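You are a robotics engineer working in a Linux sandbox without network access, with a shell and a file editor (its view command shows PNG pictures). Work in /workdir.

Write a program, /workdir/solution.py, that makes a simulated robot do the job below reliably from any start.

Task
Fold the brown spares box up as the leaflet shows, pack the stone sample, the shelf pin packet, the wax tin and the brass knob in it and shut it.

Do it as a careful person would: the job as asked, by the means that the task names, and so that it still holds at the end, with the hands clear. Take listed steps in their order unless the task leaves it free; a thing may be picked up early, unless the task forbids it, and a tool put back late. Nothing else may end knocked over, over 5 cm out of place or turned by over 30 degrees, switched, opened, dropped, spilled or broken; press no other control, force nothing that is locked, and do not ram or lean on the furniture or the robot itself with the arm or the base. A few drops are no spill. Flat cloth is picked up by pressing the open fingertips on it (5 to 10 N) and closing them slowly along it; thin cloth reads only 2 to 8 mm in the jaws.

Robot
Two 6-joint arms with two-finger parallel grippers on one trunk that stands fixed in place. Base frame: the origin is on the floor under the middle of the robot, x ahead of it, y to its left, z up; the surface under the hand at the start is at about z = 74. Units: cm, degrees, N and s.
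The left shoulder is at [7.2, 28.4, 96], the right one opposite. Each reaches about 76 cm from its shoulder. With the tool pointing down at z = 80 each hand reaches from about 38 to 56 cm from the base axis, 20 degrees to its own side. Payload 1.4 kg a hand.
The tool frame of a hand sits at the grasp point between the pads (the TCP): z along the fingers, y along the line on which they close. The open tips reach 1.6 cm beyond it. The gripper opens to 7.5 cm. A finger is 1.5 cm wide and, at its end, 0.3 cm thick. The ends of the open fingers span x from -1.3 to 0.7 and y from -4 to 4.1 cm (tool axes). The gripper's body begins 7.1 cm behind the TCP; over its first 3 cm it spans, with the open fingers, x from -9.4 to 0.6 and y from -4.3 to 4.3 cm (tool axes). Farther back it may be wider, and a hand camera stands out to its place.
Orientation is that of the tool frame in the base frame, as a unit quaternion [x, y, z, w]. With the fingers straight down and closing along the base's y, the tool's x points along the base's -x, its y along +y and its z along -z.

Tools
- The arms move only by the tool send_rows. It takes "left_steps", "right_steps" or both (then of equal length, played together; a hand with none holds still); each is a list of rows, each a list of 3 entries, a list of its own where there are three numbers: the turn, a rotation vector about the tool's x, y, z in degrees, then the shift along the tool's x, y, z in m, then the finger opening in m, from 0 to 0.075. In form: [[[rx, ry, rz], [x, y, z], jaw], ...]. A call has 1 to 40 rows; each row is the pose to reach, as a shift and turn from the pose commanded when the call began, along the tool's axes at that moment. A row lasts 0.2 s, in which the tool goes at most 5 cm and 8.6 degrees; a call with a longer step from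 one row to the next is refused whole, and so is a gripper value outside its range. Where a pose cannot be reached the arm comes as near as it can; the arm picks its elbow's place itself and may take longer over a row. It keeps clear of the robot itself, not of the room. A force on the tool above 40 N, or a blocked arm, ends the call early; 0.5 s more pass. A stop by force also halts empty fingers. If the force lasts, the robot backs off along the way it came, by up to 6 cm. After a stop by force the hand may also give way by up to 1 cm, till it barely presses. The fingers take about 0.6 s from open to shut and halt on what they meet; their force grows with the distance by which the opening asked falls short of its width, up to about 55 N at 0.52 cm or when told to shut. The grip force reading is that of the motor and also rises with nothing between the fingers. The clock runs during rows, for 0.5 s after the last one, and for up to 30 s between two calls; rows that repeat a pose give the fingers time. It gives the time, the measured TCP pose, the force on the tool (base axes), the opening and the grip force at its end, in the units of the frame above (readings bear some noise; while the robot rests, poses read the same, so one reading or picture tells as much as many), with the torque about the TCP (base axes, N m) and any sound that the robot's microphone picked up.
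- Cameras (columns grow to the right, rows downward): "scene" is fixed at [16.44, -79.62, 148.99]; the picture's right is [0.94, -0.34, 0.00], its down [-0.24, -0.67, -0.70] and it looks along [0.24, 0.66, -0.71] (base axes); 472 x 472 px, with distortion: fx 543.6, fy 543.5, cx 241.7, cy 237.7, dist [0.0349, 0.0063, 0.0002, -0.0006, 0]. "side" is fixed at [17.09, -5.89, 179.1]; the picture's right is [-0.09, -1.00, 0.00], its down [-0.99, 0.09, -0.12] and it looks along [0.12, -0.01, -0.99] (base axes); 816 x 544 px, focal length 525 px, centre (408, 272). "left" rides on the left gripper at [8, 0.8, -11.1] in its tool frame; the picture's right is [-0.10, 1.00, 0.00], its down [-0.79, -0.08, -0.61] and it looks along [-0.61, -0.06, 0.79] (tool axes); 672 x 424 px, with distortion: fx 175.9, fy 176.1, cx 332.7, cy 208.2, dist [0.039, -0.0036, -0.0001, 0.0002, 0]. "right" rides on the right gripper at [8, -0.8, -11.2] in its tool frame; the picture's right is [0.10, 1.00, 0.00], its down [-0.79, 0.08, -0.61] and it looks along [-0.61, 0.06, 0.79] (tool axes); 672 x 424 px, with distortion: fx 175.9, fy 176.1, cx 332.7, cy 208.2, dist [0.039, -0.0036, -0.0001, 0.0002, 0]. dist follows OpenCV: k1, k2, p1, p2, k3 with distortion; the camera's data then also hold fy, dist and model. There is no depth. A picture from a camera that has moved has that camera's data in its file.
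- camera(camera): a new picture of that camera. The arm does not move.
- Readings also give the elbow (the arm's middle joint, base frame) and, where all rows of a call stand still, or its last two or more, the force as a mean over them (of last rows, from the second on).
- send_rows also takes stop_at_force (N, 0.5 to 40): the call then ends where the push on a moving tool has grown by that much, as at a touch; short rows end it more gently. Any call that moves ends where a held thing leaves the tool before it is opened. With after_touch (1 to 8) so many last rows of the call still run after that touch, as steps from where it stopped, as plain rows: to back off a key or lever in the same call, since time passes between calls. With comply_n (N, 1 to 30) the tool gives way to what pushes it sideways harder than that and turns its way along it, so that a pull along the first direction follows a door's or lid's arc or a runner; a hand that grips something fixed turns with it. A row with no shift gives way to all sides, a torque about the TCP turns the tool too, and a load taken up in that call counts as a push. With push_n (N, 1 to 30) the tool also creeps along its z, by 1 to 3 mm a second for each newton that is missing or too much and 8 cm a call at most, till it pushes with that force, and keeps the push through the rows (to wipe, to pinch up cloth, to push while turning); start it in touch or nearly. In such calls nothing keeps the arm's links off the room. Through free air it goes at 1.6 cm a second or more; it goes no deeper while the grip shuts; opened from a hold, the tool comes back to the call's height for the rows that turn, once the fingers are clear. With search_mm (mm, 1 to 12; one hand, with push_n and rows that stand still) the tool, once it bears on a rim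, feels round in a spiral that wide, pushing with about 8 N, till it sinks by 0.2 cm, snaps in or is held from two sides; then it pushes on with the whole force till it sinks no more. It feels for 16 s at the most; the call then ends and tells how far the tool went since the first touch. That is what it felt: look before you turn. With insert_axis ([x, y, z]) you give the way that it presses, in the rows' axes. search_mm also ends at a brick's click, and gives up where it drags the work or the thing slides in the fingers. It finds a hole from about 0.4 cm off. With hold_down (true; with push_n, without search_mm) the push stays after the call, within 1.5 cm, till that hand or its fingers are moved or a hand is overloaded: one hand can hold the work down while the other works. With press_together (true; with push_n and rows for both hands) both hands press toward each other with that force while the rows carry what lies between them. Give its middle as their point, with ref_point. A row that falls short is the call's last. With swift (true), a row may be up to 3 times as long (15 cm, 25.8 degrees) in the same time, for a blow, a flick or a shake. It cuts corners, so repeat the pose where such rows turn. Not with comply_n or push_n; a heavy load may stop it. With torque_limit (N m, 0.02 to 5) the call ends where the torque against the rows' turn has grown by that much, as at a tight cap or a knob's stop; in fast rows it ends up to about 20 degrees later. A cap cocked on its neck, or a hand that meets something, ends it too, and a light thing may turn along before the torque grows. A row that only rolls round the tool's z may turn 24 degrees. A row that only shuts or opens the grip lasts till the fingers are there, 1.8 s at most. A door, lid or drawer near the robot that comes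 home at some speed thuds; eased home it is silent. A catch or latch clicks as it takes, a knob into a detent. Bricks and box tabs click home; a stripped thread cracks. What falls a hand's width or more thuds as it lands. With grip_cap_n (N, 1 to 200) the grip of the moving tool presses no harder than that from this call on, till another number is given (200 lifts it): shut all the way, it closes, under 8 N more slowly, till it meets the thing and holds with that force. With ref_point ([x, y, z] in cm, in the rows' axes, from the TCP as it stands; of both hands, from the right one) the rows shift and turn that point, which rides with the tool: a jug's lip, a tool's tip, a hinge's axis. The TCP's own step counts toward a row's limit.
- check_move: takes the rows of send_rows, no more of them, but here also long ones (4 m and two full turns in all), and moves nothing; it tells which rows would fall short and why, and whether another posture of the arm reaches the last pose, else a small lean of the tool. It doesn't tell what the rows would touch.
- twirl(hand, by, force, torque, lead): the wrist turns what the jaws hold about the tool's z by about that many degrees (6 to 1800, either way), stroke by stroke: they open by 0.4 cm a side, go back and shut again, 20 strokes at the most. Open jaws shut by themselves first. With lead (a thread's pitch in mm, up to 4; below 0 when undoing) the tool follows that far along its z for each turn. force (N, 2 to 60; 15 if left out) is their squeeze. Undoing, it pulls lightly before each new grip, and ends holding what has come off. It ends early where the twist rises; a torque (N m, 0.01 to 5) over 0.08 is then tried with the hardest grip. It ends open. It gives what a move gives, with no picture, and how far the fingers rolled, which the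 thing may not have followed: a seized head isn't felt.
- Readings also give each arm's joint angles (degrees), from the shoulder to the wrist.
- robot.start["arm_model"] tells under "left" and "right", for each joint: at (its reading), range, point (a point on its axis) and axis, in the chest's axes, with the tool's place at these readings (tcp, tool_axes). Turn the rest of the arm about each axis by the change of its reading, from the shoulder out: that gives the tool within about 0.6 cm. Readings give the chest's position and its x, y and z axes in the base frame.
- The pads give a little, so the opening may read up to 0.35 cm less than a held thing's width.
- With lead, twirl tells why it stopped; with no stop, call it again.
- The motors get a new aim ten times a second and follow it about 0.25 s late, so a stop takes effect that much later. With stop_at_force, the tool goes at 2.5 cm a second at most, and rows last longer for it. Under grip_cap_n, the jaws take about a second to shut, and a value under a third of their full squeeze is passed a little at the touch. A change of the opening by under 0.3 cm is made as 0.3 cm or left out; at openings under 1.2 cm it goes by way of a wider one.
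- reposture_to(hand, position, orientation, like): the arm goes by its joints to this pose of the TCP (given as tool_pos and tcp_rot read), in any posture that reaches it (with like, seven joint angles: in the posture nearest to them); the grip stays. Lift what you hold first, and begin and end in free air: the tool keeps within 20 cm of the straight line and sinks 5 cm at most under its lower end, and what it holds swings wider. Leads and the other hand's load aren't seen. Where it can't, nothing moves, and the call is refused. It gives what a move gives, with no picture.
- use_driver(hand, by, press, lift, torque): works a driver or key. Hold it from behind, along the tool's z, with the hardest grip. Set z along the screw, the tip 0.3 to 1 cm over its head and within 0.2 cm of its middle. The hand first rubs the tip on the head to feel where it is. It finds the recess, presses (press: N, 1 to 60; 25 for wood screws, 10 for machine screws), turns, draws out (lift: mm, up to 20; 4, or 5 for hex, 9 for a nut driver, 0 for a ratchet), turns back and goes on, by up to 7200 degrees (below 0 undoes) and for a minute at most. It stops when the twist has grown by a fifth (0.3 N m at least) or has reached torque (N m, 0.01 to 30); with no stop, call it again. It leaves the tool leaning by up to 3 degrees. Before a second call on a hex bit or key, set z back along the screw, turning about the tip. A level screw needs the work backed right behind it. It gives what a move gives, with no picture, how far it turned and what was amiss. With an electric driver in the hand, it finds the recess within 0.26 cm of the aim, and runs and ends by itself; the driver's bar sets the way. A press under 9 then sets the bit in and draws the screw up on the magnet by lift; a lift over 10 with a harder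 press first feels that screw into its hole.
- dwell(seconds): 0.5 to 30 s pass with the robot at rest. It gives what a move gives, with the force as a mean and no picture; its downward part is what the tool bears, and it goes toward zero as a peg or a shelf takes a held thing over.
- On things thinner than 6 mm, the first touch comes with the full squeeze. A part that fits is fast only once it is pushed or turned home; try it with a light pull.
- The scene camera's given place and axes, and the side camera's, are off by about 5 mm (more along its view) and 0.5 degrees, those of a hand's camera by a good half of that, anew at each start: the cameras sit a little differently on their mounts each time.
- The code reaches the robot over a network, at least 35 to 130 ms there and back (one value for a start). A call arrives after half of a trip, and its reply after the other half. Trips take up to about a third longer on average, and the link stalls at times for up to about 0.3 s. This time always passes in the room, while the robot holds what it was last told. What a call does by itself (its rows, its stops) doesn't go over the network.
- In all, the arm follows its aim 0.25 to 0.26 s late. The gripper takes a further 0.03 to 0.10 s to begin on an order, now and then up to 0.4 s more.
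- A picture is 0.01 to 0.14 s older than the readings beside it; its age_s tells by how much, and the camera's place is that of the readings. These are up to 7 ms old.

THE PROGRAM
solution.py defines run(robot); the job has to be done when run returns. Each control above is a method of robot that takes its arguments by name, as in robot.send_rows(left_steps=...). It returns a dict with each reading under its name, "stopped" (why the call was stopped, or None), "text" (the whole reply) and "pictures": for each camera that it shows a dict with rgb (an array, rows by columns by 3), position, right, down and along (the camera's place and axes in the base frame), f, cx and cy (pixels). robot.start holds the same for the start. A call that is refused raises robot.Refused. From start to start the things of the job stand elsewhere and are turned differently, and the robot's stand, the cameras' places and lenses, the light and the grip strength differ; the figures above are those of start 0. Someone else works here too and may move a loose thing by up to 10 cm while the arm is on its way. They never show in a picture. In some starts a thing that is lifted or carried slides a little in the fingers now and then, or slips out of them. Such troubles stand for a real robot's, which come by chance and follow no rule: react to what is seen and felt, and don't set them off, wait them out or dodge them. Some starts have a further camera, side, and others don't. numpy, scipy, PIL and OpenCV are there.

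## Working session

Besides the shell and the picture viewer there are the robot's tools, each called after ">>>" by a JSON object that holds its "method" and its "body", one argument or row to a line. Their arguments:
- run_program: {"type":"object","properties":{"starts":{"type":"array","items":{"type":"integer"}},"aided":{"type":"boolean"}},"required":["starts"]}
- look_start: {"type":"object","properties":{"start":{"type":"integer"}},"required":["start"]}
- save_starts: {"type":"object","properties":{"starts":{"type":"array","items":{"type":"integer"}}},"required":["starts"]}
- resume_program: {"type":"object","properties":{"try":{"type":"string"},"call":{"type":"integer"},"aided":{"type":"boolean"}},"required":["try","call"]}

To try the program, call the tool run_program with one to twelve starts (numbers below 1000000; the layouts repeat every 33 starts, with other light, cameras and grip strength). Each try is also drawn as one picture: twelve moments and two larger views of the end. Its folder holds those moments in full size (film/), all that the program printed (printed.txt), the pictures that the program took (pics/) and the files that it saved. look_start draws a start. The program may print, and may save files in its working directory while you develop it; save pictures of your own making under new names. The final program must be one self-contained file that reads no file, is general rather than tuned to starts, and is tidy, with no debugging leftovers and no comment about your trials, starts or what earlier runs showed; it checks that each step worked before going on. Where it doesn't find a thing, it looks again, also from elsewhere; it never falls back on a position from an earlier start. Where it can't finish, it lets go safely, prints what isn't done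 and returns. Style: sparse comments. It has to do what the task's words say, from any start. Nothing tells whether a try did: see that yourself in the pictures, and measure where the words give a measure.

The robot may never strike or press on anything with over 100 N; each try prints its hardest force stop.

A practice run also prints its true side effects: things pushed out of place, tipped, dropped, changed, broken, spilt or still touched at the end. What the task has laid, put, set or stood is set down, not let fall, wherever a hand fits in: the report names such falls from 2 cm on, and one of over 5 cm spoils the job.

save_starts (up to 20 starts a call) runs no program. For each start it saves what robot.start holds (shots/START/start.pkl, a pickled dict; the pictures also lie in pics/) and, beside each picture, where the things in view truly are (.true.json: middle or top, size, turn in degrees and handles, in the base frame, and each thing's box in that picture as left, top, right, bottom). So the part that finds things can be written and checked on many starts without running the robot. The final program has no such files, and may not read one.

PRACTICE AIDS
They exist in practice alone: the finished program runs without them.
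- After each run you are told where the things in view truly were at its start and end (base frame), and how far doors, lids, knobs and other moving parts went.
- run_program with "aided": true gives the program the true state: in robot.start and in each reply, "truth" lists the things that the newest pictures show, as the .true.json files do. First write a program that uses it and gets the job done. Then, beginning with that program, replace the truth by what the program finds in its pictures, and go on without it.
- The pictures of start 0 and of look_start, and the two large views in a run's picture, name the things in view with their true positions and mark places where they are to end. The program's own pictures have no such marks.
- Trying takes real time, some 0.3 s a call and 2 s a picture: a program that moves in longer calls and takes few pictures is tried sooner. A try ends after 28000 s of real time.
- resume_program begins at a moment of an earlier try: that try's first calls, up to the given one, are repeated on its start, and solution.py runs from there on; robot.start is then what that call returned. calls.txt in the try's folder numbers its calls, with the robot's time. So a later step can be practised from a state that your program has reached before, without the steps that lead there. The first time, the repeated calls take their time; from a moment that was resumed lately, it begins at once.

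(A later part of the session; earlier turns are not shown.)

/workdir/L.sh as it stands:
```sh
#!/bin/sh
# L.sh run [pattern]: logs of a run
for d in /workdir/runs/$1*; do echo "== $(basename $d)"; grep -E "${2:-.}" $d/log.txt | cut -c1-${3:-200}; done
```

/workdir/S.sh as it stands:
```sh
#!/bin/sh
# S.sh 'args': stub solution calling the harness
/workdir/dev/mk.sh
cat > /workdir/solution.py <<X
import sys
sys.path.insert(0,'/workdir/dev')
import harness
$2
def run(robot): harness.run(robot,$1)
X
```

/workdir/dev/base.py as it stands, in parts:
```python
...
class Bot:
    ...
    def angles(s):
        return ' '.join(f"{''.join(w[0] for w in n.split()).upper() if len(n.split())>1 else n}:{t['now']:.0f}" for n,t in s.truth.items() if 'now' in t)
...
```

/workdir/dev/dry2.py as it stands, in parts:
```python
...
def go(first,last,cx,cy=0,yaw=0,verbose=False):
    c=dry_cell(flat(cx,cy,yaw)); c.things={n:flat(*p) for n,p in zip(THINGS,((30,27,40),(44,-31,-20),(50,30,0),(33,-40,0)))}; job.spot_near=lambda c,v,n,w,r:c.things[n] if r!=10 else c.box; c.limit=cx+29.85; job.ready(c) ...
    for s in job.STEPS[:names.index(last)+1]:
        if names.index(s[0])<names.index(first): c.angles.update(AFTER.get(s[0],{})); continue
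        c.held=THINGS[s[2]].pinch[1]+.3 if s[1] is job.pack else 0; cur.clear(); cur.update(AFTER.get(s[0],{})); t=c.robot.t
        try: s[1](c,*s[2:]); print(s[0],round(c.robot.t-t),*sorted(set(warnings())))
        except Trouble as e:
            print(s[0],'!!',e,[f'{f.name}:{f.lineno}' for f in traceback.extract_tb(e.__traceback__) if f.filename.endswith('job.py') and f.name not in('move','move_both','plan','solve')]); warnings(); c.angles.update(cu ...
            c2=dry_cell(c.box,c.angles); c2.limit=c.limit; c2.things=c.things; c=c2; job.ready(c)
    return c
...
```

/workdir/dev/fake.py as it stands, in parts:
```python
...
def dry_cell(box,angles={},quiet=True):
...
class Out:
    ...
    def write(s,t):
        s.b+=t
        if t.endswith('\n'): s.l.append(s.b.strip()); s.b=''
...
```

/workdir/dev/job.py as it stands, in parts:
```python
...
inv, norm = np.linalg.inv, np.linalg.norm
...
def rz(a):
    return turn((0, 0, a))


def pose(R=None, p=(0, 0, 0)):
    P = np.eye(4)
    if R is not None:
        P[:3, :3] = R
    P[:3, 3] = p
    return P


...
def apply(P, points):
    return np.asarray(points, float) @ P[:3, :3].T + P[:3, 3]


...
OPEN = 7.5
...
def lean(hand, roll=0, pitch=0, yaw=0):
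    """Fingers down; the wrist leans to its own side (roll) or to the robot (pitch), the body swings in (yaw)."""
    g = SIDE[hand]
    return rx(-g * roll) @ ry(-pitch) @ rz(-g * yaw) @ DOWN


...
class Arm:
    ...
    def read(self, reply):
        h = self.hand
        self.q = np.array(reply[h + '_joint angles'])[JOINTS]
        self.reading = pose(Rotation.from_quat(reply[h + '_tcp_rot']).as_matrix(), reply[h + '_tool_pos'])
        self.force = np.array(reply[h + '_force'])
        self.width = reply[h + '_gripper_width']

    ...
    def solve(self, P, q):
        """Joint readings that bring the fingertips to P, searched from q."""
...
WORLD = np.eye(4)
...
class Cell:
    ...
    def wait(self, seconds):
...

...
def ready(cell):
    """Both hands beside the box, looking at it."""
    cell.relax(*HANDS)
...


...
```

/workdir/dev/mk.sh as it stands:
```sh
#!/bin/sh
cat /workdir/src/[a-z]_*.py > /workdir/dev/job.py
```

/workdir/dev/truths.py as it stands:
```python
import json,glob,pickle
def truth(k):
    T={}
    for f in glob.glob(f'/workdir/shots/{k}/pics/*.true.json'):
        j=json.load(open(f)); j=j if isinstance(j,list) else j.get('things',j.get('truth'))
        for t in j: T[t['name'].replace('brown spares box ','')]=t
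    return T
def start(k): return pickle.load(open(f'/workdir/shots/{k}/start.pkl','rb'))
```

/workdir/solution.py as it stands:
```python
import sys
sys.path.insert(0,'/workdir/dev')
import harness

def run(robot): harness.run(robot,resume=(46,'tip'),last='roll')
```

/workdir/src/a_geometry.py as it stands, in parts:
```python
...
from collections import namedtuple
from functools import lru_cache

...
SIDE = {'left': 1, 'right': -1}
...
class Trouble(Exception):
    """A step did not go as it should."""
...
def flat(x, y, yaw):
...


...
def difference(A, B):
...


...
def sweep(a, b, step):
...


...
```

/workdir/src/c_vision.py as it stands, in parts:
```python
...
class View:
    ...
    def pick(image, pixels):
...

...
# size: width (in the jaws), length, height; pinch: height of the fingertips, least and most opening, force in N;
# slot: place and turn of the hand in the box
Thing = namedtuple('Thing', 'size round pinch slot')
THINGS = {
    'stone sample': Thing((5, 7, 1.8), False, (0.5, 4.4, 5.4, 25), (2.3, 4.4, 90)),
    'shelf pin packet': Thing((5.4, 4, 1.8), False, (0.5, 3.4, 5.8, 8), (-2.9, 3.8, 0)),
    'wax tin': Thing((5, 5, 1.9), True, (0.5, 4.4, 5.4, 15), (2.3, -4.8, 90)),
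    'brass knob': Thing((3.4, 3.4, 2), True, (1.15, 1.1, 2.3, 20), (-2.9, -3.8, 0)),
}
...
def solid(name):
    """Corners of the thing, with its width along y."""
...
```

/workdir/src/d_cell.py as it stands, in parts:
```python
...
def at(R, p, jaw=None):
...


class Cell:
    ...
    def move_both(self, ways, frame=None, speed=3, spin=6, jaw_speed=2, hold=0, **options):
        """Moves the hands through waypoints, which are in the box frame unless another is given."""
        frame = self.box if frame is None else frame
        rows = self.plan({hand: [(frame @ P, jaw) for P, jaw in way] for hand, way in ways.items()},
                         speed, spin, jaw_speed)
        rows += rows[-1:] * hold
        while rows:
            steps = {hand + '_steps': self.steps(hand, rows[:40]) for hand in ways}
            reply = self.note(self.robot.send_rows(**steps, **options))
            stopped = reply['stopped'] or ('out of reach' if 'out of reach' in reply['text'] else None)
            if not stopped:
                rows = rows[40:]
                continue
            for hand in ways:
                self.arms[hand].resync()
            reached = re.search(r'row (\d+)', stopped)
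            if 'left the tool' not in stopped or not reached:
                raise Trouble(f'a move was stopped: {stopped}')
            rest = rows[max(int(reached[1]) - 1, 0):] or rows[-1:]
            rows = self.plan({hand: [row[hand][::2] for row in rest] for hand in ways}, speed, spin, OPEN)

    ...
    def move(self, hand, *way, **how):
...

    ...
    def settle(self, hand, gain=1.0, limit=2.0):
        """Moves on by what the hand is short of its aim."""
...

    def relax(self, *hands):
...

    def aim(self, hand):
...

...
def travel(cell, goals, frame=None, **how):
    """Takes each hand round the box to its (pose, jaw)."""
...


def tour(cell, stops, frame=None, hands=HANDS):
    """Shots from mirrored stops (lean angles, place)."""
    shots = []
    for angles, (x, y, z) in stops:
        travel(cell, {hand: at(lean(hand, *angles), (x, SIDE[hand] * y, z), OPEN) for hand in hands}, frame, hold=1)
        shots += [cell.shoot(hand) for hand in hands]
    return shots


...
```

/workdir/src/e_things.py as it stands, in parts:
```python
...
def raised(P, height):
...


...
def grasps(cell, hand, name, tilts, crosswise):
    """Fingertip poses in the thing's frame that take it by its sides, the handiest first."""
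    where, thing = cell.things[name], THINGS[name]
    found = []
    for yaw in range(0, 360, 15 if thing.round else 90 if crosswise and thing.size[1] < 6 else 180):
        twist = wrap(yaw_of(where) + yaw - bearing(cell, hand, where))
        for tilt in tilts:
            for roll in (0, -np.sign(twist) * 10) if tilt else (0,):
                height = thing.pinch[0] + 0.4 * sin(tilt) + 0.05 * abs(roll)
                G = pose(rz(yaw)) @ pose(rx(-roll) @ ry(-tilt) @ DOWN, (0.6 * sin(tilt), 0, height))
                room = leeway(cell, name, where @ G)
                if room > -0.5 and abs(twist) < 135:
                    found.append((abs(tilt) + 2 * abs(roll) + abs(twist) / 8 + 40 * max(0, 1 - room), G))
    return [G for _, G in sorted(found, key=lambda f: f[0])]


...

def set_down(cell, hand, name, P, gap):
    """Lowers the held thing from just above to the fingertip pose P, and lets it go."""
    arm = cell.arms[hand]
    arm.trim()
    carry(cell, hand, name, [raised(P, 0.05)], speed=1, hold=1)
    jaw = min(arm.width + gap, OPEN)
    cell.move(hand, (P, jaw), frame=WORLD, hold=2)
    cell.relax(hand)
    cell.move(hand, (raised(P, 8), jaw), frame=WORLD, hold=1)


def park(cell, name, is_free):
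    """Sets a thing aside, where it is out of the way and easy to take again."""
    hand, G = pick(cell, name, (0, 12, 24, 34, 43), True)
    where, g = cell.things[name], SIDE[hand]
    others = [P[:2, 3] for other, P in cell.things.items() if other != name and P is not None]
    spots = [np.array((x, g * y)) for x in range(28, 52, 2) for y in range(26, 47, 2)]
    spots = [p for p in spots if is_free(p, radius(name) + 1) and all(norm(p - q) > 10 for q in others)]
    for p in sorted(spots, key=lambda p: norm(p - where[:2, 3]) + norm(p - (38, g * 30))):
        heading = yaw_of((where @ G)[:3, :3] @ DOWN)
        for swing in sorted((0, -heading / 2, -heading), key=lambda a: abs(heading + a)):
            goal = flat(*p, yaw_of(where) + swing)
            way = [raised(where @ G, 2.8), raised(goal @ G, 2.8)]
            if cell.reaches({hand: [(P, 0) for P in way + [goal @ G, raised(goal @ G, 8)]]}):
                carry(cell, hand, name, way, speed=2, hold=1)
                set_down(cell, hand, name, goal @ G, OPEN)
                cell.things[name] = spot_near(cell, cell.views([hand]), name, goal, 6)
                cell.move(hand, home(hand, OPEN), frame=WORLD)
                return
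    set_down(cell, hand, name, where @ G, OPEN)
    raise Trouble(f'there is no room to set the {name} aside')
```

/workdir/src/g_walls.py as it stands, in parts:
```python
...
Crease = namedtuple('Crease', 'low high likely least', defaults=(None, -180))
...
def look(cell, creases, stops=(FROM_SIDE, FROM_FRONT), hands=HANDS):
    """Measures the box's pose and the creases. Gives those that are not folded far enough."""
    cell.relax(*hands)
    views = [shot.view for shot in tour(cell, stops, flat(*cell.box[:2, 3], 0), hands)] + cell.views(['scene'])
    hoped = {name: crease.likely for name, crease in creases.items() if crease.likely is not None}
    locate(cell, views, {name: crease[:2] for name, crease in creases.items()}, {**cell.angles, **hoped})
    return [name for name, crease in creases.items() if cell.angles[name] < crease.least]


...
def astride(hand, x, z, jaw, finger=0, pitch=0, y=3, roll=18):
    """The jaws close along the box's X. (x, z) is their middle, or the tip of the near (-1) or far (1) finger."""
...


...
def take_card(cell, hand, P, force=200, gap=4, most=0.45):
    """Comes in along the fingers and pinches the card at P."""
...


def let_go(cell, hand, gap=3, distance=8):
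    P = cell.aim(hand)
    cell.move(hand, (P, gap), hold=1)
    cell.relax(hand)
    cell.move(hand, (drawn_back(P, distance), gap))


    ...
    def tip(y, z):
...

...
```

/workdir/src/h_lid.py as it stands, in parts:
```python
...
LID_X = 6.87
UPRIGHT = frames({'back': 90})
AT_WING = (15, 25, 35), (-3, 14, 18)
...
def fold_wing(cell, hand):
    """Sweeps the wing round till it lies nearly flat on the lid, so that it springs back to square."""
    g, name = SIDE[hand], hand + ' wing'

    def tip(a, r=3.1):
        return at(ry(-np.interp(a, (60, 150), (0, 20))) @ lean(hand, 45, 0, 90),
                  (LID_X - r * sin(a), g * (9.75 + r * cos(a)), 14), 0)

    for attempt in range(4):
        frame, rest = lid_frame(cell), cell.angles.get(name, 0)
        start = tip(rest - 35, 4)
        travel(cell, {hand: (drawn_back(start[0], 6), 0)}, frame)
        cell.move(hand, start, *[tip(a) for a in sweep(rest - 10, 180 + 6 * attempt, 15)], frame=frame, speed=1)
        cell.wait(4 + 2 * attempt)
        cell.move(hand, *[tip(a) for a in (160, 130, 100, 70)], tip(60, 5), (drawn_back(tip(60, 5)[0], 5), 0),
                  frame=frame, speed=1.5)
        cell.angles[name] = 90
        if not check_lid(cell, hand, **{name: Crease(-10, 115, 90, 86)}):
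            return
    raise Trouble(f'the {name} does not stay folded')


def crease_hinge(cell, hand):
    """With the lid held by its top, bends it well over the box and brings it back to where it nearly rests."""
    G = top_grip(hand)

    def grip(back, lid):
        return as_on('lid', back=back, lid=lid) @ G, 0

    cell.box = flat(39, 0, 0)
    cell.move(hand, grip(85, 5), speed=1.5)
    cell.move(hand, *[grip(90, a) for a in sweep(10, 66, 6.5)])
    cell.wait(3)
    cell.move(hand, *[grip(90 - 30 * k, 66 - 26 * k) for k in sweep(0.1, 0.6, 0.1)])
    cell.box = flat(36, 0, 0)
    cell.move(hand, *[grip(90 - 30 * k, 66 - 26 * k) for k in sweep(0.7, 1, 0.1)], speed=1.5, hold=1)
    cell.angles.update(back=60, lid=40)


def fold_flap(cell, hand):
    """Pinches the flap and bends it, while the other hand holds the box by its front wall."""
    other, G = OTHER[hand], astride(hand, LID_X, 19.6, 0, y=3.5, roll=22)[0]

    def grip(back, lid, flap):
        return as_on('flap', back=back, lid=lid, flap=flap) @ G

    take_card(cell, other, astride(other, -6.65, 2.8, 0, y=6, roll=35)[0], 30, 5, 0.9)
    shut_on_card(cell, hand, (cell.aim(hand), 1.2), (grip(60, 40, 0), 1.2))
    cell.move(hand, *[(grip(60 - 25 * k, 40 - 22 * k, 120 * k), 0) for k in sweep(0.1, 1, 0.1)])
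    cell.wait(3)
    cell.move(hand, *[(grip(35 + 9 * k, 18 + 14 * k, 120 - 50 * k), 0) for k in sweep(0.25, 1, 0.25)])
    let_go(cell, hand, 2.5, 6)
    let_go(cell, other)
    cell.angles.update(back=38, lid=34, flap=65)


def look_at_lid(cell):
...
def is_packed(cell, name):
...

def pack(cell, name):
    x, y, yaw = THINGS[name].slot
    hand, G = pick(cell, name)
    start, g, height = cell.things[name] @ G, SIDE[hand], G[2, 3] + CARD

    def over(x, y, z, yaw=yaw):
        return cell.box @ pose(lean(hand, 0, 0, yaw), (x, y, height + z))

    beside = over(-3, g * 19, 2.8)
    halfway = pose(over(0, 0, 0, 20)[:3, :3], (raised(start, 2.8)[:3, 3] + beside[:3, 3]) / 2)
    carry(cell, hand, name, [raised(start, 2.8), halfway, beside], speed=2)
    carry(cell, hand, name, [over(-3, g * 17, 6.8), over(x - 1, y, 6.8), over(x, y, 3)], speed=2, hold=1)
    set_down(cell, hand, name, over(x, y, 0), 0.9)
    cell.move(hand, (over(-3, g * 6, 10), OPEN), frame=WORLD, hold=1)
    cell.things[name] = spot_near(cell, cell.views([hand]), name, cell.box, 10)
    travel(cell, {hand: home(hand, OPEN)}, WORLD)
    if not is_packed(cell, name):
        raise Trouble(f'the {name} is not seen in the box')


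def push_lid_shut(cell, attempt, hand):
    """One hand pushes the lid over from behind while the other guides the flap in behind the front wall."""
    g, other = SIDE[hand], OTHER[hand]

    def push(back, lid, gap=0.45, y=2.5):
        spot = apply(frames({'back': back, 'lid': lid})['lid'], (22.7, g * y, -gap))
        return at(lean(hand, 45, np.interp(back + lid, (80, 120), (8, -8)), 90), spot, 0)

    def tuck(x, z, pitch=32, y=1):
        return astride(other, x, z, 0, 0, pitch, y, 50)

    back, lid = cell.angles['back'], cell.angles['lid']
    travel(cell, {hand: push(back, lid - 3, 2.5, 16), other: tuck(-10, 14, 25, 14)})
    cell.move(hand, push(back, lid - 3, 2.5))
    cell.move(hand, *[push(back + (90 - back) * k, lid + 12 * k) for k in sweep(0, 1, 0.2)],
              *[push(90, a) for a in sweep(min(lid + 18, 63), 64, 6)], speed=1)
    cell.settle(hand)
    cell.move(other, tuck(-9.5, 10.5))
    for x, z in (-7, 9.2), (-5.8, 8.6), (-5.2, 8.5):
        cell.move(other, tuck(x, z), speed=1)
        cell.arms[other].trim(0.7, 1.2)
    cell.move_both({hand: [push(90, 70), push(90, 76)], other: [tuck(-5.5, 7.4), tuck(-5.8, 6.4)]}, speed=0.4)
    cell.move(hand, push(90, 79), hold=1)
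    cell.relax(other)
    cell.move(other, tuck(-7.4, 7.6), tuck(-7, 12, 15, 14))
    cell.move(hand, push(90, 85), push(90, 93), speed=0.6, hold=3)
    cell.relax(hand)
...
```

```bash
cd /workdir; ./L.sh 050 'SEEN|STATE|>>|NEAR|latch|Trouble|Error' 170; ./S.sh "resume=(50,'roll')"
```

```text
== 050_start27
   NEAR crease_top:1408 2.4
   NEAR crease_top:1410 2.1
251 SEEN fold_till:1465 40.1,-0.9,2.0 err -0.9,-0.7,-1.0 sup 659/719 front:23[24](33/35) top:82[81](51/51)
251 SEEN crease 40.1,-0.9,2.0 err -0.9,-0.7,-1.0
STATE crease call 251 t 483 | 40.9,-0.1,3 RFE:85 LFE:85 RS:88 LS:83 top:81 front:24 LBE:85 RBE:84
   NEAR roll_inner:1423 2.2
266 latch_inner:1448 L -6.0,2.7,0.7 e0.6,-0.3,0.1 w2.42 F[1 1 3] | 41.0,0.0,2 
267 latch_inner:1449 L -6.6,3.1,1.8 e0.0,0.1,-0.1 w0.59 F[ 3 -4 -5] | 40.8,0.2,2 t4 RS:92 inner:106 top:74
268 latch_inner:1450 L -6.7,3.1,1.8 e-0.0,0.1,-0.1 w0.62 F[ 0 -2 -4] | 40.8,0.2,2 t4 
   >> heard: click, click
269 latch_inner:1451 L -6.9,3.2,0.3 e-0.3,0.2,0.3 w0.62 F[-3  4 15] | 40.7,0.2,3 RS:89 inner:93 top:88
270 latch_inner:1452 L -6.8,3.1,0.5 e-0.2,0.1,-0.1 w2.42 F[ 0 -2 -2] | 40.7,0.2,3 
271 latch_inner:1453 L -6.8,3.1,0.5 e-0.2,0.1,-0.1 w3.01 F[ 2 -2  0] | 40.7,0.2,3 
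272 latch_inner:1453 L -6.4,5.5,9.1 e0.3,-0.3,-0.1 w3.01 F[-1  0 -1] | 40.7,0.2,3 
273 latch_inner:1454 R 2.8,-9.8,2.0 e-0.0,0.3,-0.1 w3.01 F[-2  0  0] | 40.7,0.2,3 
274 latch_inner:1454 R 3.0,-10.0,10.0 e0.2,0.3,-0.1 w3.01 F[ 1  0 -2] | 40.7,0.2,3 
281 SEEN fold_till:1465 39.9,-0.6,1.7 err -0.9,-0.8,-1.3 sup 558/664 front:89[90](74/81) top:83[88](83/105) inner:101[91](7/14)
281 SEEN roll 39.9,-0.6,1.7 err -0.9,-0.8,-1.3
STATE roll call 281 t 530 | 40.7,0.2,3 RFE:90 LFE:90 RS:89 LS:90 inner:91 top:88 front:90 LBE:85 RBE:84
```

>>> {"method": "resume_program", "body": {
  "try": "050_start27",
  "call": 281,
  "aided": true
}}

```text
start 27: the program ran to its end; ended at 857 s after 184 calls; force stops 0; side effects: none; picture: runs/051_start27/film.png
truly, at the start (base frame, cm): brown spares box middle [44.7, 9.8, 74.1], turned -81.0 degrees; stone sample middle [55.1, 30.5, 74.9], turned 66.0 degrees; brown spares box inside top [44.8, 9.9, 74.2], turned -81.0 degrees; shelf pin packet middle [69.1, 31.5, 74.9], turned -98.0 degrees; wax tin middle [54.6, -15.6, 74.9], turned 160.0 degrees; brass knob middle [39.7, -14.7, 75.0], turned 29.0 degrees; brown spares box right front ear middle [37.1, -4.2, 74.1], turned to -0.0 degrees (shut 90.0, open 0.0); brown spares box left front ear middle [33.2, 20.9, 74.1], turned to -0.0 degrees (shut 90.0, open 0.0); brown spares box right side middle [46.6, -2.7, 74.1], turned to 0.0 degrees (shut 90.0, open 0.0); brown spares box left side middle [42.7, 22.4, 74.1], turned to 0.0 degrees (shut 90.0, open 0.0); brown spares box inner wall middle [29.7, 7.5, 74.1], turned to -0.0 degrees (shut 90.0, open 0.0); brown spares box wall top middle [32.4, 7.9, 74.1], turned to -0.0 degrees (shut 90.0, open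 0.0); brown spares box front wall middle [35.2, 8.4, 74.1], turned to -0.0 degrees (shut 90.0, open 0.0); brown spares box left back ear middle [52.1, 23.8, 74.1], turned to 0.0 degrees (shut 90.0, open 0.0); brown spares box right back ear middle [56.0, -1.2, 74.1], turned to 0.0 degrees (shut 90.0, open 0.0); brown spares box back wall middle [54.1, 11.3, 74.1], turned to -0.0 degrees (shut 90.0, open 0.0)
truly, at the end (base frame, cm): brown spares box middle [27.5, -5.2, 74.1], turned -63.0 degrees; stone sample middle [27.9, 0.2, 75.1], turned 25.0 degrees; brown spares box inside top [27.6, -5.2, 74.2], turned -63.0 degrees; shelf pin packet middle [23.9, -2.4, 75.1], turned -66.0 degrees; wax tin middle [31.8, -8.5, 75.1], turned -29.0 degrees; brass knob middle [26.9, -9.9, 75.2], turned 25.0 degrees; brown spares box left lid wing middle [33.8, 9.1, 84.2], turned to 84.9 degrees (shut 90.0, open 0.0); brown spares box left side middle [22.9, 3.8, 76.7], turned to 89.2 degrees (shut 90.0, open 0.0); brown spares box right front ear middle [24.7, -14.7, 76.7], turned to 89.6 degrees (shut 90.0, open 0.0); brown spares box left back ear middle [30.3, 4.5, 76.7], turned to 85.7 degrees (shut 90.0, open 0.0); brown spares box wall top middle [21.5, -8.3, 79.3], turned to 89.1 degrees (shut 90.0, open 0.0); brown spares box right side middle [32.1, -14.3, 76.7], turned to 89.2 degrees (shut 90.0, open 0.0); brown spares box front wall middle [21.3, -8.4, 76.7], turned to 89.5 degrees (shut 90.0, open 0.0); brown spares box inner wall middle [21.7, -8.2, 76.7], turned to 90.1 degrees (shut 90.0, open 0.0); brown spares box left front ear middle [18.2, -1.9, 76.7], turned to 89.6 degrees (shut 90.0, open 0.0); brown spares box lid middle [39.8, 1.0, 83.1], turned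 to 33.5 degrees (shut 90.0, open 0.0)
truly, parts that move: brown spares box right front ear turns from 90 (shut) to 0 (open) degrees: -0 at the start, -0 to 89.9 on the way, 89.6 at the end; brown spares box left front ear turns from 90 (shut) to 0 (open) degrees: -0 at the start, -0 to 96.1 on the way, 89.6 at the end; brown spares box right side turns from 90 (shut) to 0 (open) degrees: 0 at the start, 0 to 91.5 on the way, 89.2 at the end; brown spares box left side turns from 90 (shut) to 0 (open) degrees: 0 at the start, 0 to 90 on the way, 89.2 at the end; brown spares box inner wall turns from 90 (shut) to 0 (open) degrees: -0 at the start, -0 to 106 on the way, 90.1 at the end; brown spares box wall top turns from 90 (shut) to 0 (open) degrees: -0 at the start, -0 to 137.9 on the way, 89.1 at the end; brown spares box front wall turns from 90 (shut) to 0 (open) degrees: -0 at the start, -0 to 89.7 on the way, 89.5 at the end; brown spares box left back ear turns from 90 (shut) to 0 (open) degrees: 0 at the start, 0 to 91.6 on the way, 85.7 at the end
the right hand cannot reach [ 25.  -21.3  87.7]
shut: a move was stopped: out of reach
FAILED Trouble('a move was stopped: out of reach')
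```

```bash
cd /workdir; ./L.sh 051 . 150 | grep -vE " (pick|approach|set_down|pack|way_round|travel):" | cut -c1-150 | head -120
```

```text
== 051_start27
284 tip_back:1520 L 2.2,9.9,2.7 e0.2,-0.3,0.2 w0.12 F[-2  1  1] | 40.8,0.2,2 t1 
285 tip_back:1522 L 5.1,10.1,5.7 e0.5,-0.1,-0.0 w0.12 F[ 1 -3  1] | 35.7,-1.7,38 t35 back:31
286 tip_back:1523 L 9.9,10.1,5.5 e0.2,-0.0,-0.0 w0.12 F[-3  2  2] | 39.9,1.3,39 t91 LBE:90 RBE:90 back:89
287 wait 4 | 39.7,1.3,39 t92 lid:3
288 tip_back:1525 L 4.1,10.2,5.6 e-0.3,0.0,-0.0 w0.12 F[ 1 -3 -1] | 34.7,-2.3,38 t36 LBE:86 RBE:85 back:35
289 tip_back:1527 L 2.1,10.2,3.0 e0.0,0.1,0.2 w0.12 F[1 2 2] | 38.1,-2.8,38 t2 
290 tip_back:1528 L 2.1,10.2,2.9 e-0.0,0.0,0.1 w3.01 F[0 2 0] | 38.1,-2.8,38 back:32
291 tip_back:1529 L 2.1,9.9,11.8 e-0.0,-0.3,-0.1 w3.01 F[ 1  0 -1] | 38.1,-2.8,38 lid:-1
298 SEEN fold_till:1465 37.2,-3.6,37.3 err -1.2,-0.1,-0.7 sup 438/568 back:31[32](20/20) lid:1[-1](6/10)
298 SEEN back 37.2,-3.6,37.3 err -1.2,-0.1,-0.7
STATE back call 298 t 565 | 38.1,-2.8,38 RFE:90 LFE:90 RS:89 LS:89 inner:91 top:88 front:90 LBE:85 RBE:85 back:32
300 raise_lid:1547 L 17.0,8.5,6.2 e0.0,-0.0,-0.0 w0.12 F[-3  1  0] | 38.2,-2.7,38 
301 raise_lid:1548 L 11.3,8.6,10.8 e-0.1,0.1,-0.1 w0.12 F[ 1 -2 -2] | 37.7,-2.7,38 t1 LBE:88 back:64 lid:5
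302 raise_lid:1550 L 7.4,8.4,11.9 e-0.1,-0.1,0.1 w0.12 F[-4  0  1] | 34.5,0.7,1 t2 RBE:89 back:80 lid:7
303 raise_lid:1551 L 7.4,8.5,11.8 e0.0,-0.0,0.0 w0.12 F[-3  0  0] | 34.5,0.7,1 t2 
308 SEEN check_lid:1562 33.5,0.0,0.0 err -1.0,-0.7,-1.0 sup 200/222 back:79[81](12/13) lid:9[7](4/4)
308 SEEN up 33.5,0.0,0.0 err -1.0,-0.7,-1.0
STATE up call 308 t 585 | 34.5,0.7,1 t2 RFE:90 LFE:90 RS:89 LS:89 inner:91 top:88 front:90 LBE:89 RBE:89 back:81 lid:7
311 hand_over:1571 R 8.1,-5.5,15.4 e-0.0,0.0,-0.1 w0.12 F[0 0 2] | 34.4,0.7,2 t1 
312 hand_over:1572 L 8.0,8.5,11.8 e0.1,0.1,-0.0 w3.53 F[0 0 2] | 34.4,0.9,1 t1 
313 hand_over:1572 L 8.1,16.9,17.3 e0.2,0.1,0.0 w3.53 F[ 2  0 -1] | 34.4,0.9,1 t1 
315 fold_wing:1592 L 7.3,7.0,13.4 e-0.8,0.4,-0.5 w0.00 F[-4  1  0] | 35.3,0.6,-1 t1 LW:147
316 wait 4 | 35.3,0.6,-1 t1 
317 fold_wing:1594 L 3.9,15.8,17.5 e0.0,0.0,-0.0 w0.00 F[ 1 -1 -2] | 35.2,0.7,0 t1 LW:85
322 SEEN check_lid:1562 34.3,0.0,-1.0 err -0.9,-0.7,-1.0 sup 221/264 back:79[80](12/13) lid:8[8](4/4) LW:86[85](37/39)
322 SEEN wingL 34.3,0.0,-1.0 err -0.9,-0.7,-1.0
STATE wingL call 322 t 613 | 35.2,0.7,0 t1 RFE:90 LFE:90 RS:89 LS:89 inner:91 top:88 front:90 LBE:89 RBE:89 back:80 LW:85 lid:8
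325 hand_over:1571 L 8.2,5.5,15.4 e-0.1,0.0,-0.1 w0.12 F[1 0 2] | 35.1,0.7,-1 t1 
326 hand_over:1572 R 7.8,-5.5,15.2 e0.3,-0.1,-0.3 w3.53 F[-2 -1  0] | 35.1,0.6,0 t1 
327 hand_over:1572 R 8.2,-11.0,23.7 e0.4,0.1,0.0 w3.53 F[ 0  1 -1] | 35.1,0.6,0 t1 
329 fold_wing:1592 R 7.5,-7.0,13.4 e-0.7,-0.4,-0.5 w0.00 F[-5 -1 -1] | 35.6,0.7,1 t1 back:77 lid:11 RW:156
330 wait 4 | 35.6,0.7,1 t1 
331 fold_wing:1594 R 4.2,-15.8,17.7 e0.2,0.0,0.0 w0.00 F[ 0  1 -1] | 35.7,0.7,1 t1 RW:90
336 SEEN check_lid:1562 34.8,-0.2,-0.3 err -0.9,-0.8,-1.3 sup 247/277 back:79[79](13/16) lid:9[9](5/5) RW:92[90](38/39)
336 SEEN wingR 34.8,-0.2,-0.3 err -0.9,-0.8,-1.3
STATE wingR call 336 t 641 | 35.7,0.7,1 t1 RFE:90 LFE:90 RS:89 LS:89 inner:91 top:88 front:90 LBE:89 RBE:89 back:79 LW:85 lid:9 RW:90
337 crease_hinge:1610 L 7.1,5.6,15.6 e-0.2,0.1,-0.0 w0.12 F[-5  2  0] | 39.0,0.6,1 t2 
338 crease_hinge:1611 L -2.7,5.4,9.2 e-0.2,-0.1,-0.2 w0.12 F[0 0 3] | 38.6,0.7,0 back:86 LW:87 lid:69
339 wait 3 | 38.8,0.8,0 t1 
340 crease_hinge:1613 L 3.8,5.4,14.3 e0.8,-0.1,0.6 w0.12 F[-2  2  0] | 40.7,0.4,1 t4 back:71 LW:85 lid:50
341 crease_hinge:1615 L 7.7,5.6,14.7 e0.0,0.1,-0.0 w0.12 F[-4  1 -1] | 36.5,0.7,0 t1 back:57 lid:42
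343 fold_flap:1626 R -6.4,-5.8,2.9 e0.2,0.2,0.1 w0.59 F[-2  0  0] | 37.3,0.7,1 lid:34
344 fold_flap:1627 L 7.1,3.4,18.8 e0.0,-0.1,0.1 w0.12 F[-4  3  1] | 37.2,0.7,1 flap:-2 lid:42
345 fold_flap:1628 L 18.0,3.4,13.4 e-0.1,-0.1,-0.2 w0.12 F[-2  0  3] | 37.2,0.8,1 RBE:85 flap:112
346 wait 3 | 37.4,0.9,1 lid:37
347 fold_flap:1630 L 13.1,3.2,17.4 e0.2,-0.3,0.4 w0.12 F[ 1 -1  0] | 37.4,0.8,0 flap:68
348 fold_flap:1631 L 12.9,3.3,17.1 e-0.1,-0.2,0.0 w2.51 F[ 1  1 -3] | 37.4,0.8,0 flap:64
349 fold_flap:1631 L 8.5,5.8,20.2 e0.2,0.0,0.1 w2.51 F[ 2 -2  0] | 37.4,0.8,0 
350 fold_flap:1632 R -6.4,-5.8,2.9 e0.3,0.2,0.1 w3.01 F[0 0 0] | 37.4,0.8,0 lid:35
351 fold_flap:1632 R -6.3,-10.3,9.5 e0.4,0.3,0.1 w3.01 F[ 0  0 -2] | 37.4,0.8,0 LBE:86
358 SEEN look_at_lid:1639 36.5,0.0,-0.4 err -0.9,-0.8,-0.4 sup 531/615 back:35[57](43/51) lid:36[35](31/33) flap:62[64](59/63) LW:86[85](47/50) RW:91[
358 SEEN flap 36.5,0.0,-0.4 err -0.9,-0.8,-0.4
STATE flap call 358 t 684 | 37.4,0.8,0 RFE:90 LFE:90 RS:89 LS:89 inner:90 top:89 front:90 LBE:86 RBE:86 back:57 LW:85 flap:64 lid:35 RW:90
   THING sample 48.1,33.8,2 err -0.1,-0.8 -2
   THING sample 48.1,33.7,2 err -0.1,-0.9 -2
   THING sample 38.9,3.9,90 err -0.7,-1.4 -1
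373 SEEN stone 36.5,0.0,-0.4 err -0.9,-0.8,-0.4
STATE stone call 373 t 714 | 37.4,0.8,0 RFE:90 LFE:90 RS:89 LS:89 inner:90 top:89 front:90 LBE:86 RBE:86 back:35 LW:85 flap:64 lid:35 RW:90
   THING packet 36.9,29.9,-1 err -0.4,-0.6 -2
   THING packet 36.9,29.9,-179 err -0.4,-0.6 0
   THING packet 34.4,3.9,-1 err -0.5,-0.8 0
388 SEEN pin 36.5,0.0,-0.4 err -0.9,-0.8,-0.4
STATE pin call 388 t 737 | 37.4,0.8,0 RFE:90 LFE:90 RS:89 LS:89 inner:90 top:89 front:90 LBE:86 RBE:86 back:35 LW:85 flap:64 lid:35 RW:90
   THING tin 37.8,-30.3,-2 err -1.6,-0.9 0
   THING tin 37.8,-30.2,11 err -1.6,-0.9 0
   THING tin 38.9,-4.5,11 err -0.8,-0.4 0
403 SEEN wax 36.5,0.0,-0.4 err -0.9,-0.8,-0.4
STATE wax call 403 t 764 | 37.4,0.8,0 RFE:90 LFE:90 RS:89 LS:89 inner:90 top:89 front:90 LBE:86 RBE:86 back:35 LW:85 flap:64 lid:35 RW:90
   THING knob 48.2,-26.5,-4 err -1.1,-1.1 0
   THING knob 48.2,-26.5,8 err -1.2,-1.1 0
   THING knob 33.6,-3.8,-2 err -1.0,-0.5 0
418 SEEN brass 36.5,0.0,-0.4 err -0.9,-0.8,-0.4
STATE brass call 418 t 789 | 37.4,0.8,0 RFE:90 LFE:90 RS:89 LS:89 inner:90 top:89 front:90 LBE:86 RBE:86 back:35 LW:85 flap:64 lid:35 RW:90
425 SEEN look_at_lid:1639 36.5,0.1,-0.4 err -0.9,-0.7,-0.4 sup 509/619 back:35[35](39/50) lid:35[35](30/33) flap:62[64](57/61) LW:86[85](49/51) RW:91[
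427 push_lid_shut:1699 L 17.7,2.4,12.0 e0.1,-0.1,0.2 w0.00 F[-5  2  1] | 37.1,0.3,-2 back:38 lid:40
428 push_lid_shut:1700 L -1.6,2.2,11.0 e0.6,-0.3,0.5 w0.00 F[1 0 4] | 32.2,-1.4,10 LBE:90 back:77 lid:51
429 push_lid_shut:1702 L -1.6,2.1,10.5 e0.7,-0.4,0.1 w0.00 F[ 3 -1  5] | 32.2,-1.4,10 
430 push_lid_shut:1703 R -9.9,-1.1,10.2 e-0.4,-0.1,-0.3 w0.00 F[ 0 -2  0] | 32.1,-1.4,10 
431 push_lid_shut:1705 R -7.8,-1.3,8.5 e-0.8,-0.3,-0.7 w0.00 F[-4 -2  0] | 32.5,-1.6,12 flap:90
432 push_lid_shut:1705 R -6.1,-1.1,8.3 e-0.3,-0.1,-0.3 w0.00 F[-6 -2  0] | 32.5,-1.8,13 back:74 flap:105
433 push_lid_shut:1705 R -5.6,-1.2,8.2 e-0.4,-0.2,-0.3 w0.00 F[-5 -1 -2] | 32.5,-1.9,13 flap:110
434 push_lid_shut:1707 L -0.3,1.6,9.3 e2.8,-0.9,0.9 w0.00 F[ 5  5 14] R -5.3,-0.9,6.9 e0.5,0.1,0.5 w0.00 F[ 0 -1  2] | 32.5,-1.9,13 flap:115
435 push_lid_shut:1708 L -0.1,1.4,8.9 e3.1,-1.1,1.1 w0.00 F[ 5  5 16] | 32.5,-1.9,13 
436 push_lid_shut:1710 R -6.1,-13.9,12.4 e0.9,0.1,0.4 w0.00 F[ 0  1 -2] | 29.9,-4.5,31 back:66 flap:62 RW:88
437 push_lid_shut:1711 L -3.7,2.7,4.9 e-0.1,0.2,-0.4 w0.00 F[1 0 2] | 27.5,-5.2,27 LBE:88 lid:45
438 push_lid_shut:1713 L -3.0,2.5,15.4 e0.5,-0.0,0.0 w0.00 F[ 1  0 -1] | 27.5,-5.2,27 lid:41
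439 wait 3 | 27.5,-5.2,27 
449 SEEN fold_till:1465 26.6,-5.9,26.0 err -1.1,-0.2,-1.0 sup 567/841 back:31[36](56/62) lid:41[33](72/92)
450 withdraw:1739 L 13.2,13.7,11.9 e0.0,0.1,-0.0 w7.50 F[-1  1  0] | 27.5,-5.2,27 
451 withdraw:1739 R 2.6,-7.9,11.9 e-0.1,0.0,-0.0 w7.47 F[-1 -1 -1] | 27.5,-5.2,27 
452 withdraw:1748 R -3.7,-21.7,18.1 e-0.2,-0.0,0.1 w7.47 F[-2  2 -1] | 27.5,-5.2,27 
454 withdraw:1748 L 20.2,26.9,17.9 e-0.0,0.1,-0.1 w7.50 F[-3  1 -1] | 27.5,-5.2,27 LW:85
   >> right hand out of reach, approached as far as the arm can: row 11 (row 11: the arm would meet the robot's body; short by 0.3 cm and 3.0 degrees)
STATE fail call 462 t 856 | 27.5,-5.2,27 RFE:90 LFE:90 RS:89 LS:89 inner:90 top:89 front:90 LBE:86 RBE:85 back:34 LW:85 flap:62 lid:34 RW:88
END t 856 real 642 calls 465
```

```bash
cd /workdir; python3 - <<'E'
p='/workdir/src/h_lid.py'; s=open(p).read()
s=s.replace("""        cell.move(hand, start, *[tip(a) for a in sweep(rest - 10, 180 + 6 * attempt, 15)], frame=frame, speed=1)
""","""        cell.move(hand, start, *[tip(a) for a in sweep(rest - 10, 182 + 4 * attempt, 15)], frame=frame, speed=1)
        cell.settle(hand, 0.7)
""")
s=s.replace("""        cell.move(hand, *[tip(a) for a in (160,""","""        cell.relax(hand)
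        cell.move(hand, *[tip(a) for a in (160,""")
s=s.replace("Crease(-10, 115, 90, 86)","Crease(-10, 115, 92, 87)")
s=s.replace("""def fold_flap(""","""def take_front(cell, hand):
    take_card(cell, hand, astride(hand, -6.65, 2.8, 0, y=6, roll=35)[0], 30, 5, 0.9)


def fold_flap(""").replace("    take_card(cell, other, astride(other, -6.65, 2.8, 0, y=6, roll=35)[0], 30, 5, 0.9)\n","    take_front(cell, other)\n")
s=s.replace("""    back, lid = cell.angles['back'], cell.angles['lid']
    travel(cell, {hand: push(back, lid - 3, 2.5, 16), other: tuck(-10, 14, 25, 14)})
    cell.move(hand, push(back, lid - 3, 2.5))
""","""    square_up(cell)
    back, lid = cell.angles['back'], cell.angles['lid']
    travel(cell, {hand: push(back, lid - 3, 2.5, 16), other: tuck(-9.5, 10, 25, 12)})
    cell.move_both({hand: [push(back, lid - 3, 2.5)], other: [tuck(-9, 7.5, 30, -2), tuck(-8.5, 3.2, 30, -2)]})
    cell.move(other, tuck(-7.3, 3.2, 30, -2), speed=1)
""")
s=s.replace("""    cell.move(other, tuck(-9.5, 10.5))
""","""    cell.move(other, tuck(-9, 4, 30, -2), tuck(-10.3, 7.5), tuck(-9.8, 10.5), speed=2)
""")
s=s.replace("""def push_lid_shut(""","""def square_up(cell):
    \"\"\"Draws the open box back to its place by the front wall, if it has slid or turned.\"\"\"
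    x, y, _, _, _, yaw = difference(LID_PLACE, cell.box)
    if abs(x) > 1.5 or abs(y) > 3 or abs(yaw) > 6:
        hand = 'left' if yaw < 0 else 'right'
        take_front(cell, hand)
        P, cell.box = cell.aim(hand), LID_PLACE
        cell.move(hand, (P, 0), speed=1, spin=3, hold=1)
        cell.settle(hand)
        let_go(cell, hand)
        look_at_lid(cell)


def push_lid_shut(""")
s=s.replace("cell.box = flat(36, 0, 0)","cell.box = LID_PLACE").replace("UPRIGHT = frames","LID_PLACE = flat(37, 0, 0)\nUPRIGHT = frames")
open(p,'w').write(s)
p='/workdir/src/d_cell.py'; s=open(p).read()
s=s.replace("""        travel(cell, {hand: at(lean(hand, *angles), (x, SIDE[hand] * y, z), OPEN) for hand in hands}, frame, hold=1)
""","""        goals = {hand: at(lean(hand, *angles), (x, SIDE[hand] * y, z), OPEN) for hand in hands}
        with suppress(Unreachable):
            travel(cell, goals, frame, hold=1)
""")
s=s.replace("""                raise Trouble(f'a move was stopped: {stopped}')""","""                raise (Trouble if reply['stopped'] else Unreachable)(f'a move was stopped: {stopped}')""")
open(p,'w').write(s)
p='/workdir/src/a_geometry.py'; s=open(p).read()
s=s.replace("from functools","from contextlib import suppress\nfrom functools")
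open(p,'w').write(s)
p='/workdir/src/g_walls.py'; s=open(p).read()
s=s.replace("""    views = [shot.view for shot in tour(cell, stops, flat(*cell.box[:2, 3], 0), hands)] + cell.views(['scene'])
""","""    middle = flat(np.clip(cell.box[0, 3], 33, 43), np.clip(cell.box[1, 3], -6, 6), 0)
    views = [shot.view for shot in tour(cell, stops, middle, hands)] + cell.views(['scene'])
""")
open(p,'w').write(s)
E
./S.sh "resume=(51,'brass')"; cd dev; python3 dry2.py shut shut 35.6;  python3 dry2.py shut shut 38.4 2 5; python3 dry2.py shut shut 30 -4 20
```

```text
the right hand would meet the robot at [26.6  2.  81.5]
shut 26
shut 39
the right hand would meet the robot at [28.2  2.  79.4]
shut 42
```

```bash
cd /workdir/dev; cat > t26.py <<'E'
from fake import *
c=dry_cell(flat(36,0,0)); job.ready(c); a=c.arms['right']
a.room0=a.room; a.room=lambda q:9
for cx in (35,36,37):
  for roll in (35,42,50,58):
    out=[]
    for x,z,p,y in ((-9,7.5,30,-2),(-8.5,3.2,30,-2),(-9,4,30,-2),(-8.5,3.2,25,-2),(-10.3,7.5,32,1),(-9.8,10.5,32,1)):
        P=flat(cx,0,0)@astride('right',x,z,0,0,p,y,roll)[0]
        try: out.append(round(a.room0(a.solve(P,a.q)),1))
        except Unreachable: out.append(None)
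    print(cx,roll,out)
E
python3 t26.py; for x in 37 38 39; do sed -i "s/^LID_PLACE = .*/LID_PLACE = flat($x, 0, 0)/" job.py; python3 dry2.py flap shut $x | tr '\n' ' '; echo; done
```

```text
35 35 [np.float64(-0.3), np.float64(-1.3), np.float64(-1.8), np.float64(-0.7), np.float64(-1.4), np.float64(0.0)]
35 42 [np.float64(-0.2), np.float64(-1.5), np.float64(-2.0), np.float64(-0.8), np.float64(-1.3), np.float64(-0.0)]
35 50 [np.float64(-0.2), np.float64(-1.6), np.float64(-2.1), np.float64(-0.9), np.float64(-1.0), np.float64(-0.0)]
35 58 [np.float64(-0.2), np.float64(-1.5), np.float64(-2.0), np.float64(-0.9), np.float64(-1.1), np.float64(0.1)]
36 35 [np.float64(0.3), np.float64(-0.3), np.float64(-0.8), np.float64(0.3), np.float64(-0.9), np.float64(0.8)]
36 42 [np.float64(0.4), np.float64(-0.5), np.float64(-1.0), np.float64(0.2), np.float64(-0.8), np.float64(0.8)]
36 50 [np.float64(0.5), np.float64(-0.6), np.float64(-1.1), np.float64(0.1), np.float64(-0.7), np.float64(0.9)]
36 58 [np.float64(0.4), np.float64(-0.5), np.float64(-1.0), np.float64(0.1), np.float64(-0.7), np.float64(1.0)]
37 35 [np.float64(1.1), np.float64(0.7), np.float64(0.2), np.float64(1.3), np.float64(-0.2), np.float64(1.7)]
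37 42 [np.float64(1.2), np.float64(0.5), np.float64(0.0), np.float64(1.2), np.float64(-0.2), np.float64(1.7)]
37 50 [np.float64(1.2), np.float64(0.4), np.float64(-0.1), np.float64(1.1), np.float64(-0.1), np.float64(1.8)]
37 58 [np.float64(1.2), np.float64(0.5), np.float64(-0.0), np.float64(1.1), np.float64(-0.1), np.float64(2.0)]
flap 40 stone 27 pin 24 wax 26 brass 23 the right hand would meet the robot at [28.2  2.  79.4] shut 27 
flap 40 stone 27 pin 24 wax 26 brass 23 the right hand would meet the robot at [28.6  1.  79.2] shut 35 
flap 40 stone 27 pin 24 wax !! the left hand cannot reach [41.3 -4.8 82.7] ['pack:1689', 'set_down:1102'] brass 25 shut 40 
```

```bash
cd /workdir; python3 - <<'E'
p='/workdir/src/h_lid.py'; s=open(p).read()
s=s.replace("LID_PLACE = flat(37, 0, 0)","LID_PLACE = flat(38.3, 0, 0)")
s=s.replace("""def pack(cell, name):
    x, y, yaw = THINGS[name].slot
    hand, G = pick(cell, name)
""","""def free_slot(cell, hand, name):
    \"\"\"The place in the thing's row that is nearest to this hand and has room for thing and fingertips.\"\"\"
    (width, length, _), (x, yaw) = THINGS[name].size, THINGS[name].slot
    half = np.array([width / 2 + 0.9, length / 2] if yaw else [length / 2, width / 2 + 0.9])
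    taken = [apply(inv(cell.box) @ P, solid(other))[:, :2] for other, P in cell.things.items()
             if other != name and is_packed(cell, other)]

    def room(y):
        return min([np.maximum(c.min(0) - (x, y) - half, (x, y) - half - c.max(0)).max() for c in taken] + [0.6])
    return x, max(SIDE[hand] * sweep(5.2, -5.2, 0.4), key=room), yaw


def pack(cell, name):
    hand, G = pick(cell, name)
    x, y, yaw = free_slot(cell, hand, name)
""")
s=s.replace("    set_down(cell, hand, name, over(x, y, 0), 0.9)\n    cell.move(hand, (over(-3, g * 6, 10), OPEN), frame=WORLD, hold=1)",
"    set_down(cell, hand, name, over(x, y, 0), 0.9, 6)\n    cell.move(hand, (over(-2, (y + g * 5) / 2, 8), OPEN), frame=WORLD, hold=1)")
s=s.replace("""    cell.settle(hand)
    cell.move(other, tuck(-9, 4, 30, -2), tuck(-10.3, 7.5), tuck(-9.8, 10.5), speed=2)""","""    cell.settle(hand)
    cell.wait(4)
    cell.move(other, tuck(-8.2, 4, 30, -2), tuck(-10, 8, 28), tuck(-9.8, 10.5), speed=1.5)""")
s=s.replace("tuck(-8.5, 3.2, 30, -2)","tuck(-8.3, 3.2, 30, -2)").replace("if abs(x) > 1.5 or","if not -1 < x < 1.5 or")
open(p,'w').write(s)
p='/workdir/src/e_things.py'; s=open(p).read()
s=s.replace("def set_down(cell, hand, name, P, gap):","def set_down(cell, hand, name, P, gap=OPEN, rise=8):").replace("(raised(P, 8), jaw), frame=WORLD, hold=1)","(raised(P, rise), jaw), frame=WORLD, hold=1)")
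s=s.replace("goal @ G, OPEN)\n","goal @ G)\n").replace("where @ G, OPEN)\n","where @ G)\n")
open(p,'w').write(s)
p='/workdir/src/c_vision.py'; s=open(p).read()
s=s.replace("(2.3, 4.4, 90)","(2.1, 90)").replace("(-2.9, 3.8, 0)","(-3.3, 0)").replace("(2.3, -4.8, 90)","(2.1, 90)").replace("(-2.9, -3.8, 0)","(-3.3, 0)").replace("# slot: place and turn of the hand in the box","# slot: the X of its row in the box, and the turn of the hand there")
open(p,'w').write(s)
p='/workdir/dev/dry2.py'; s=open(p).read()
s=s.replace("if r!=10 else c.box;","if r!=10 else c.box@pose(rz(-c.last[2]),(*c.last[:2],0));")
s=s.replace("def go(","fs=job.free_slot\ndef free_slot(c,*a):\n    c.last=fs(c,*a); print('slot',a,np.round(c.last,1)); return c.last\njob.free_slot=free_slot\ndef go(")
open(p,'w').write(s)
E
./S.sh "resume=(51,'brass')"; cd dev; python3 dry2.py shut shut 37.3;  python3 dry2.py stone shut 39.5 -1 3; python3 dry2.py shut shut 30 -4 20;python3 dry2.py flap flap 34
```

```text
shut 57
slot ('left', 'stone sample') [ 2.1  5.2 90. ]
stone 29
slot ('right', 'shelf pin packet') [-3.3 -5.2  0. ]
pin 25
slot ('left', 'wax tin') [ 2.1 -0.8 90. ]
wax 25
slot ('right', 'brass knob') [-3.3  0.8  0. ]
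brass 23
shut 44
shut 59
flap 40
```

```bash
cd /workdir/dev; grep -n "spot_near" dry2.py | cut -c1-330; grep -n "def sweep" -A2 job.py; python3 - <<'E'
from fake import *
c=dry_cell(flat(39,0,0)); c.things={n:None for n in THINGS}; c.things['stone sample']=c.box@pose(rz(-90),(2.1,5.2,0))
print(job.free_slot(c,'left','wax tin'))
E
```

```text
22:    c=dry_cell(flat(cx,cy,yaw)); c.things={n:flat(*p) for n,p in zip(THINGS,((30,27,40),(44,-31,-20),(50,30,0),(33,-40,0)))}; job.spot_near=lambda c,v,n,w,r:c.things[n] if r!=10 else c.box@pose(rz(-c.last[2]),(*c.last[:2],0)); c.limit=cx+29.85; job.ready(c); names=[s[0] for s in job.STEPS]
119:def sweep(a, b, step):
120-    return np.linspace(a, b, int(np.ceil(abs(b - a) / step)) + 1)
121-
(2.1, np.float64(-1.6000000000000005), 90)
```

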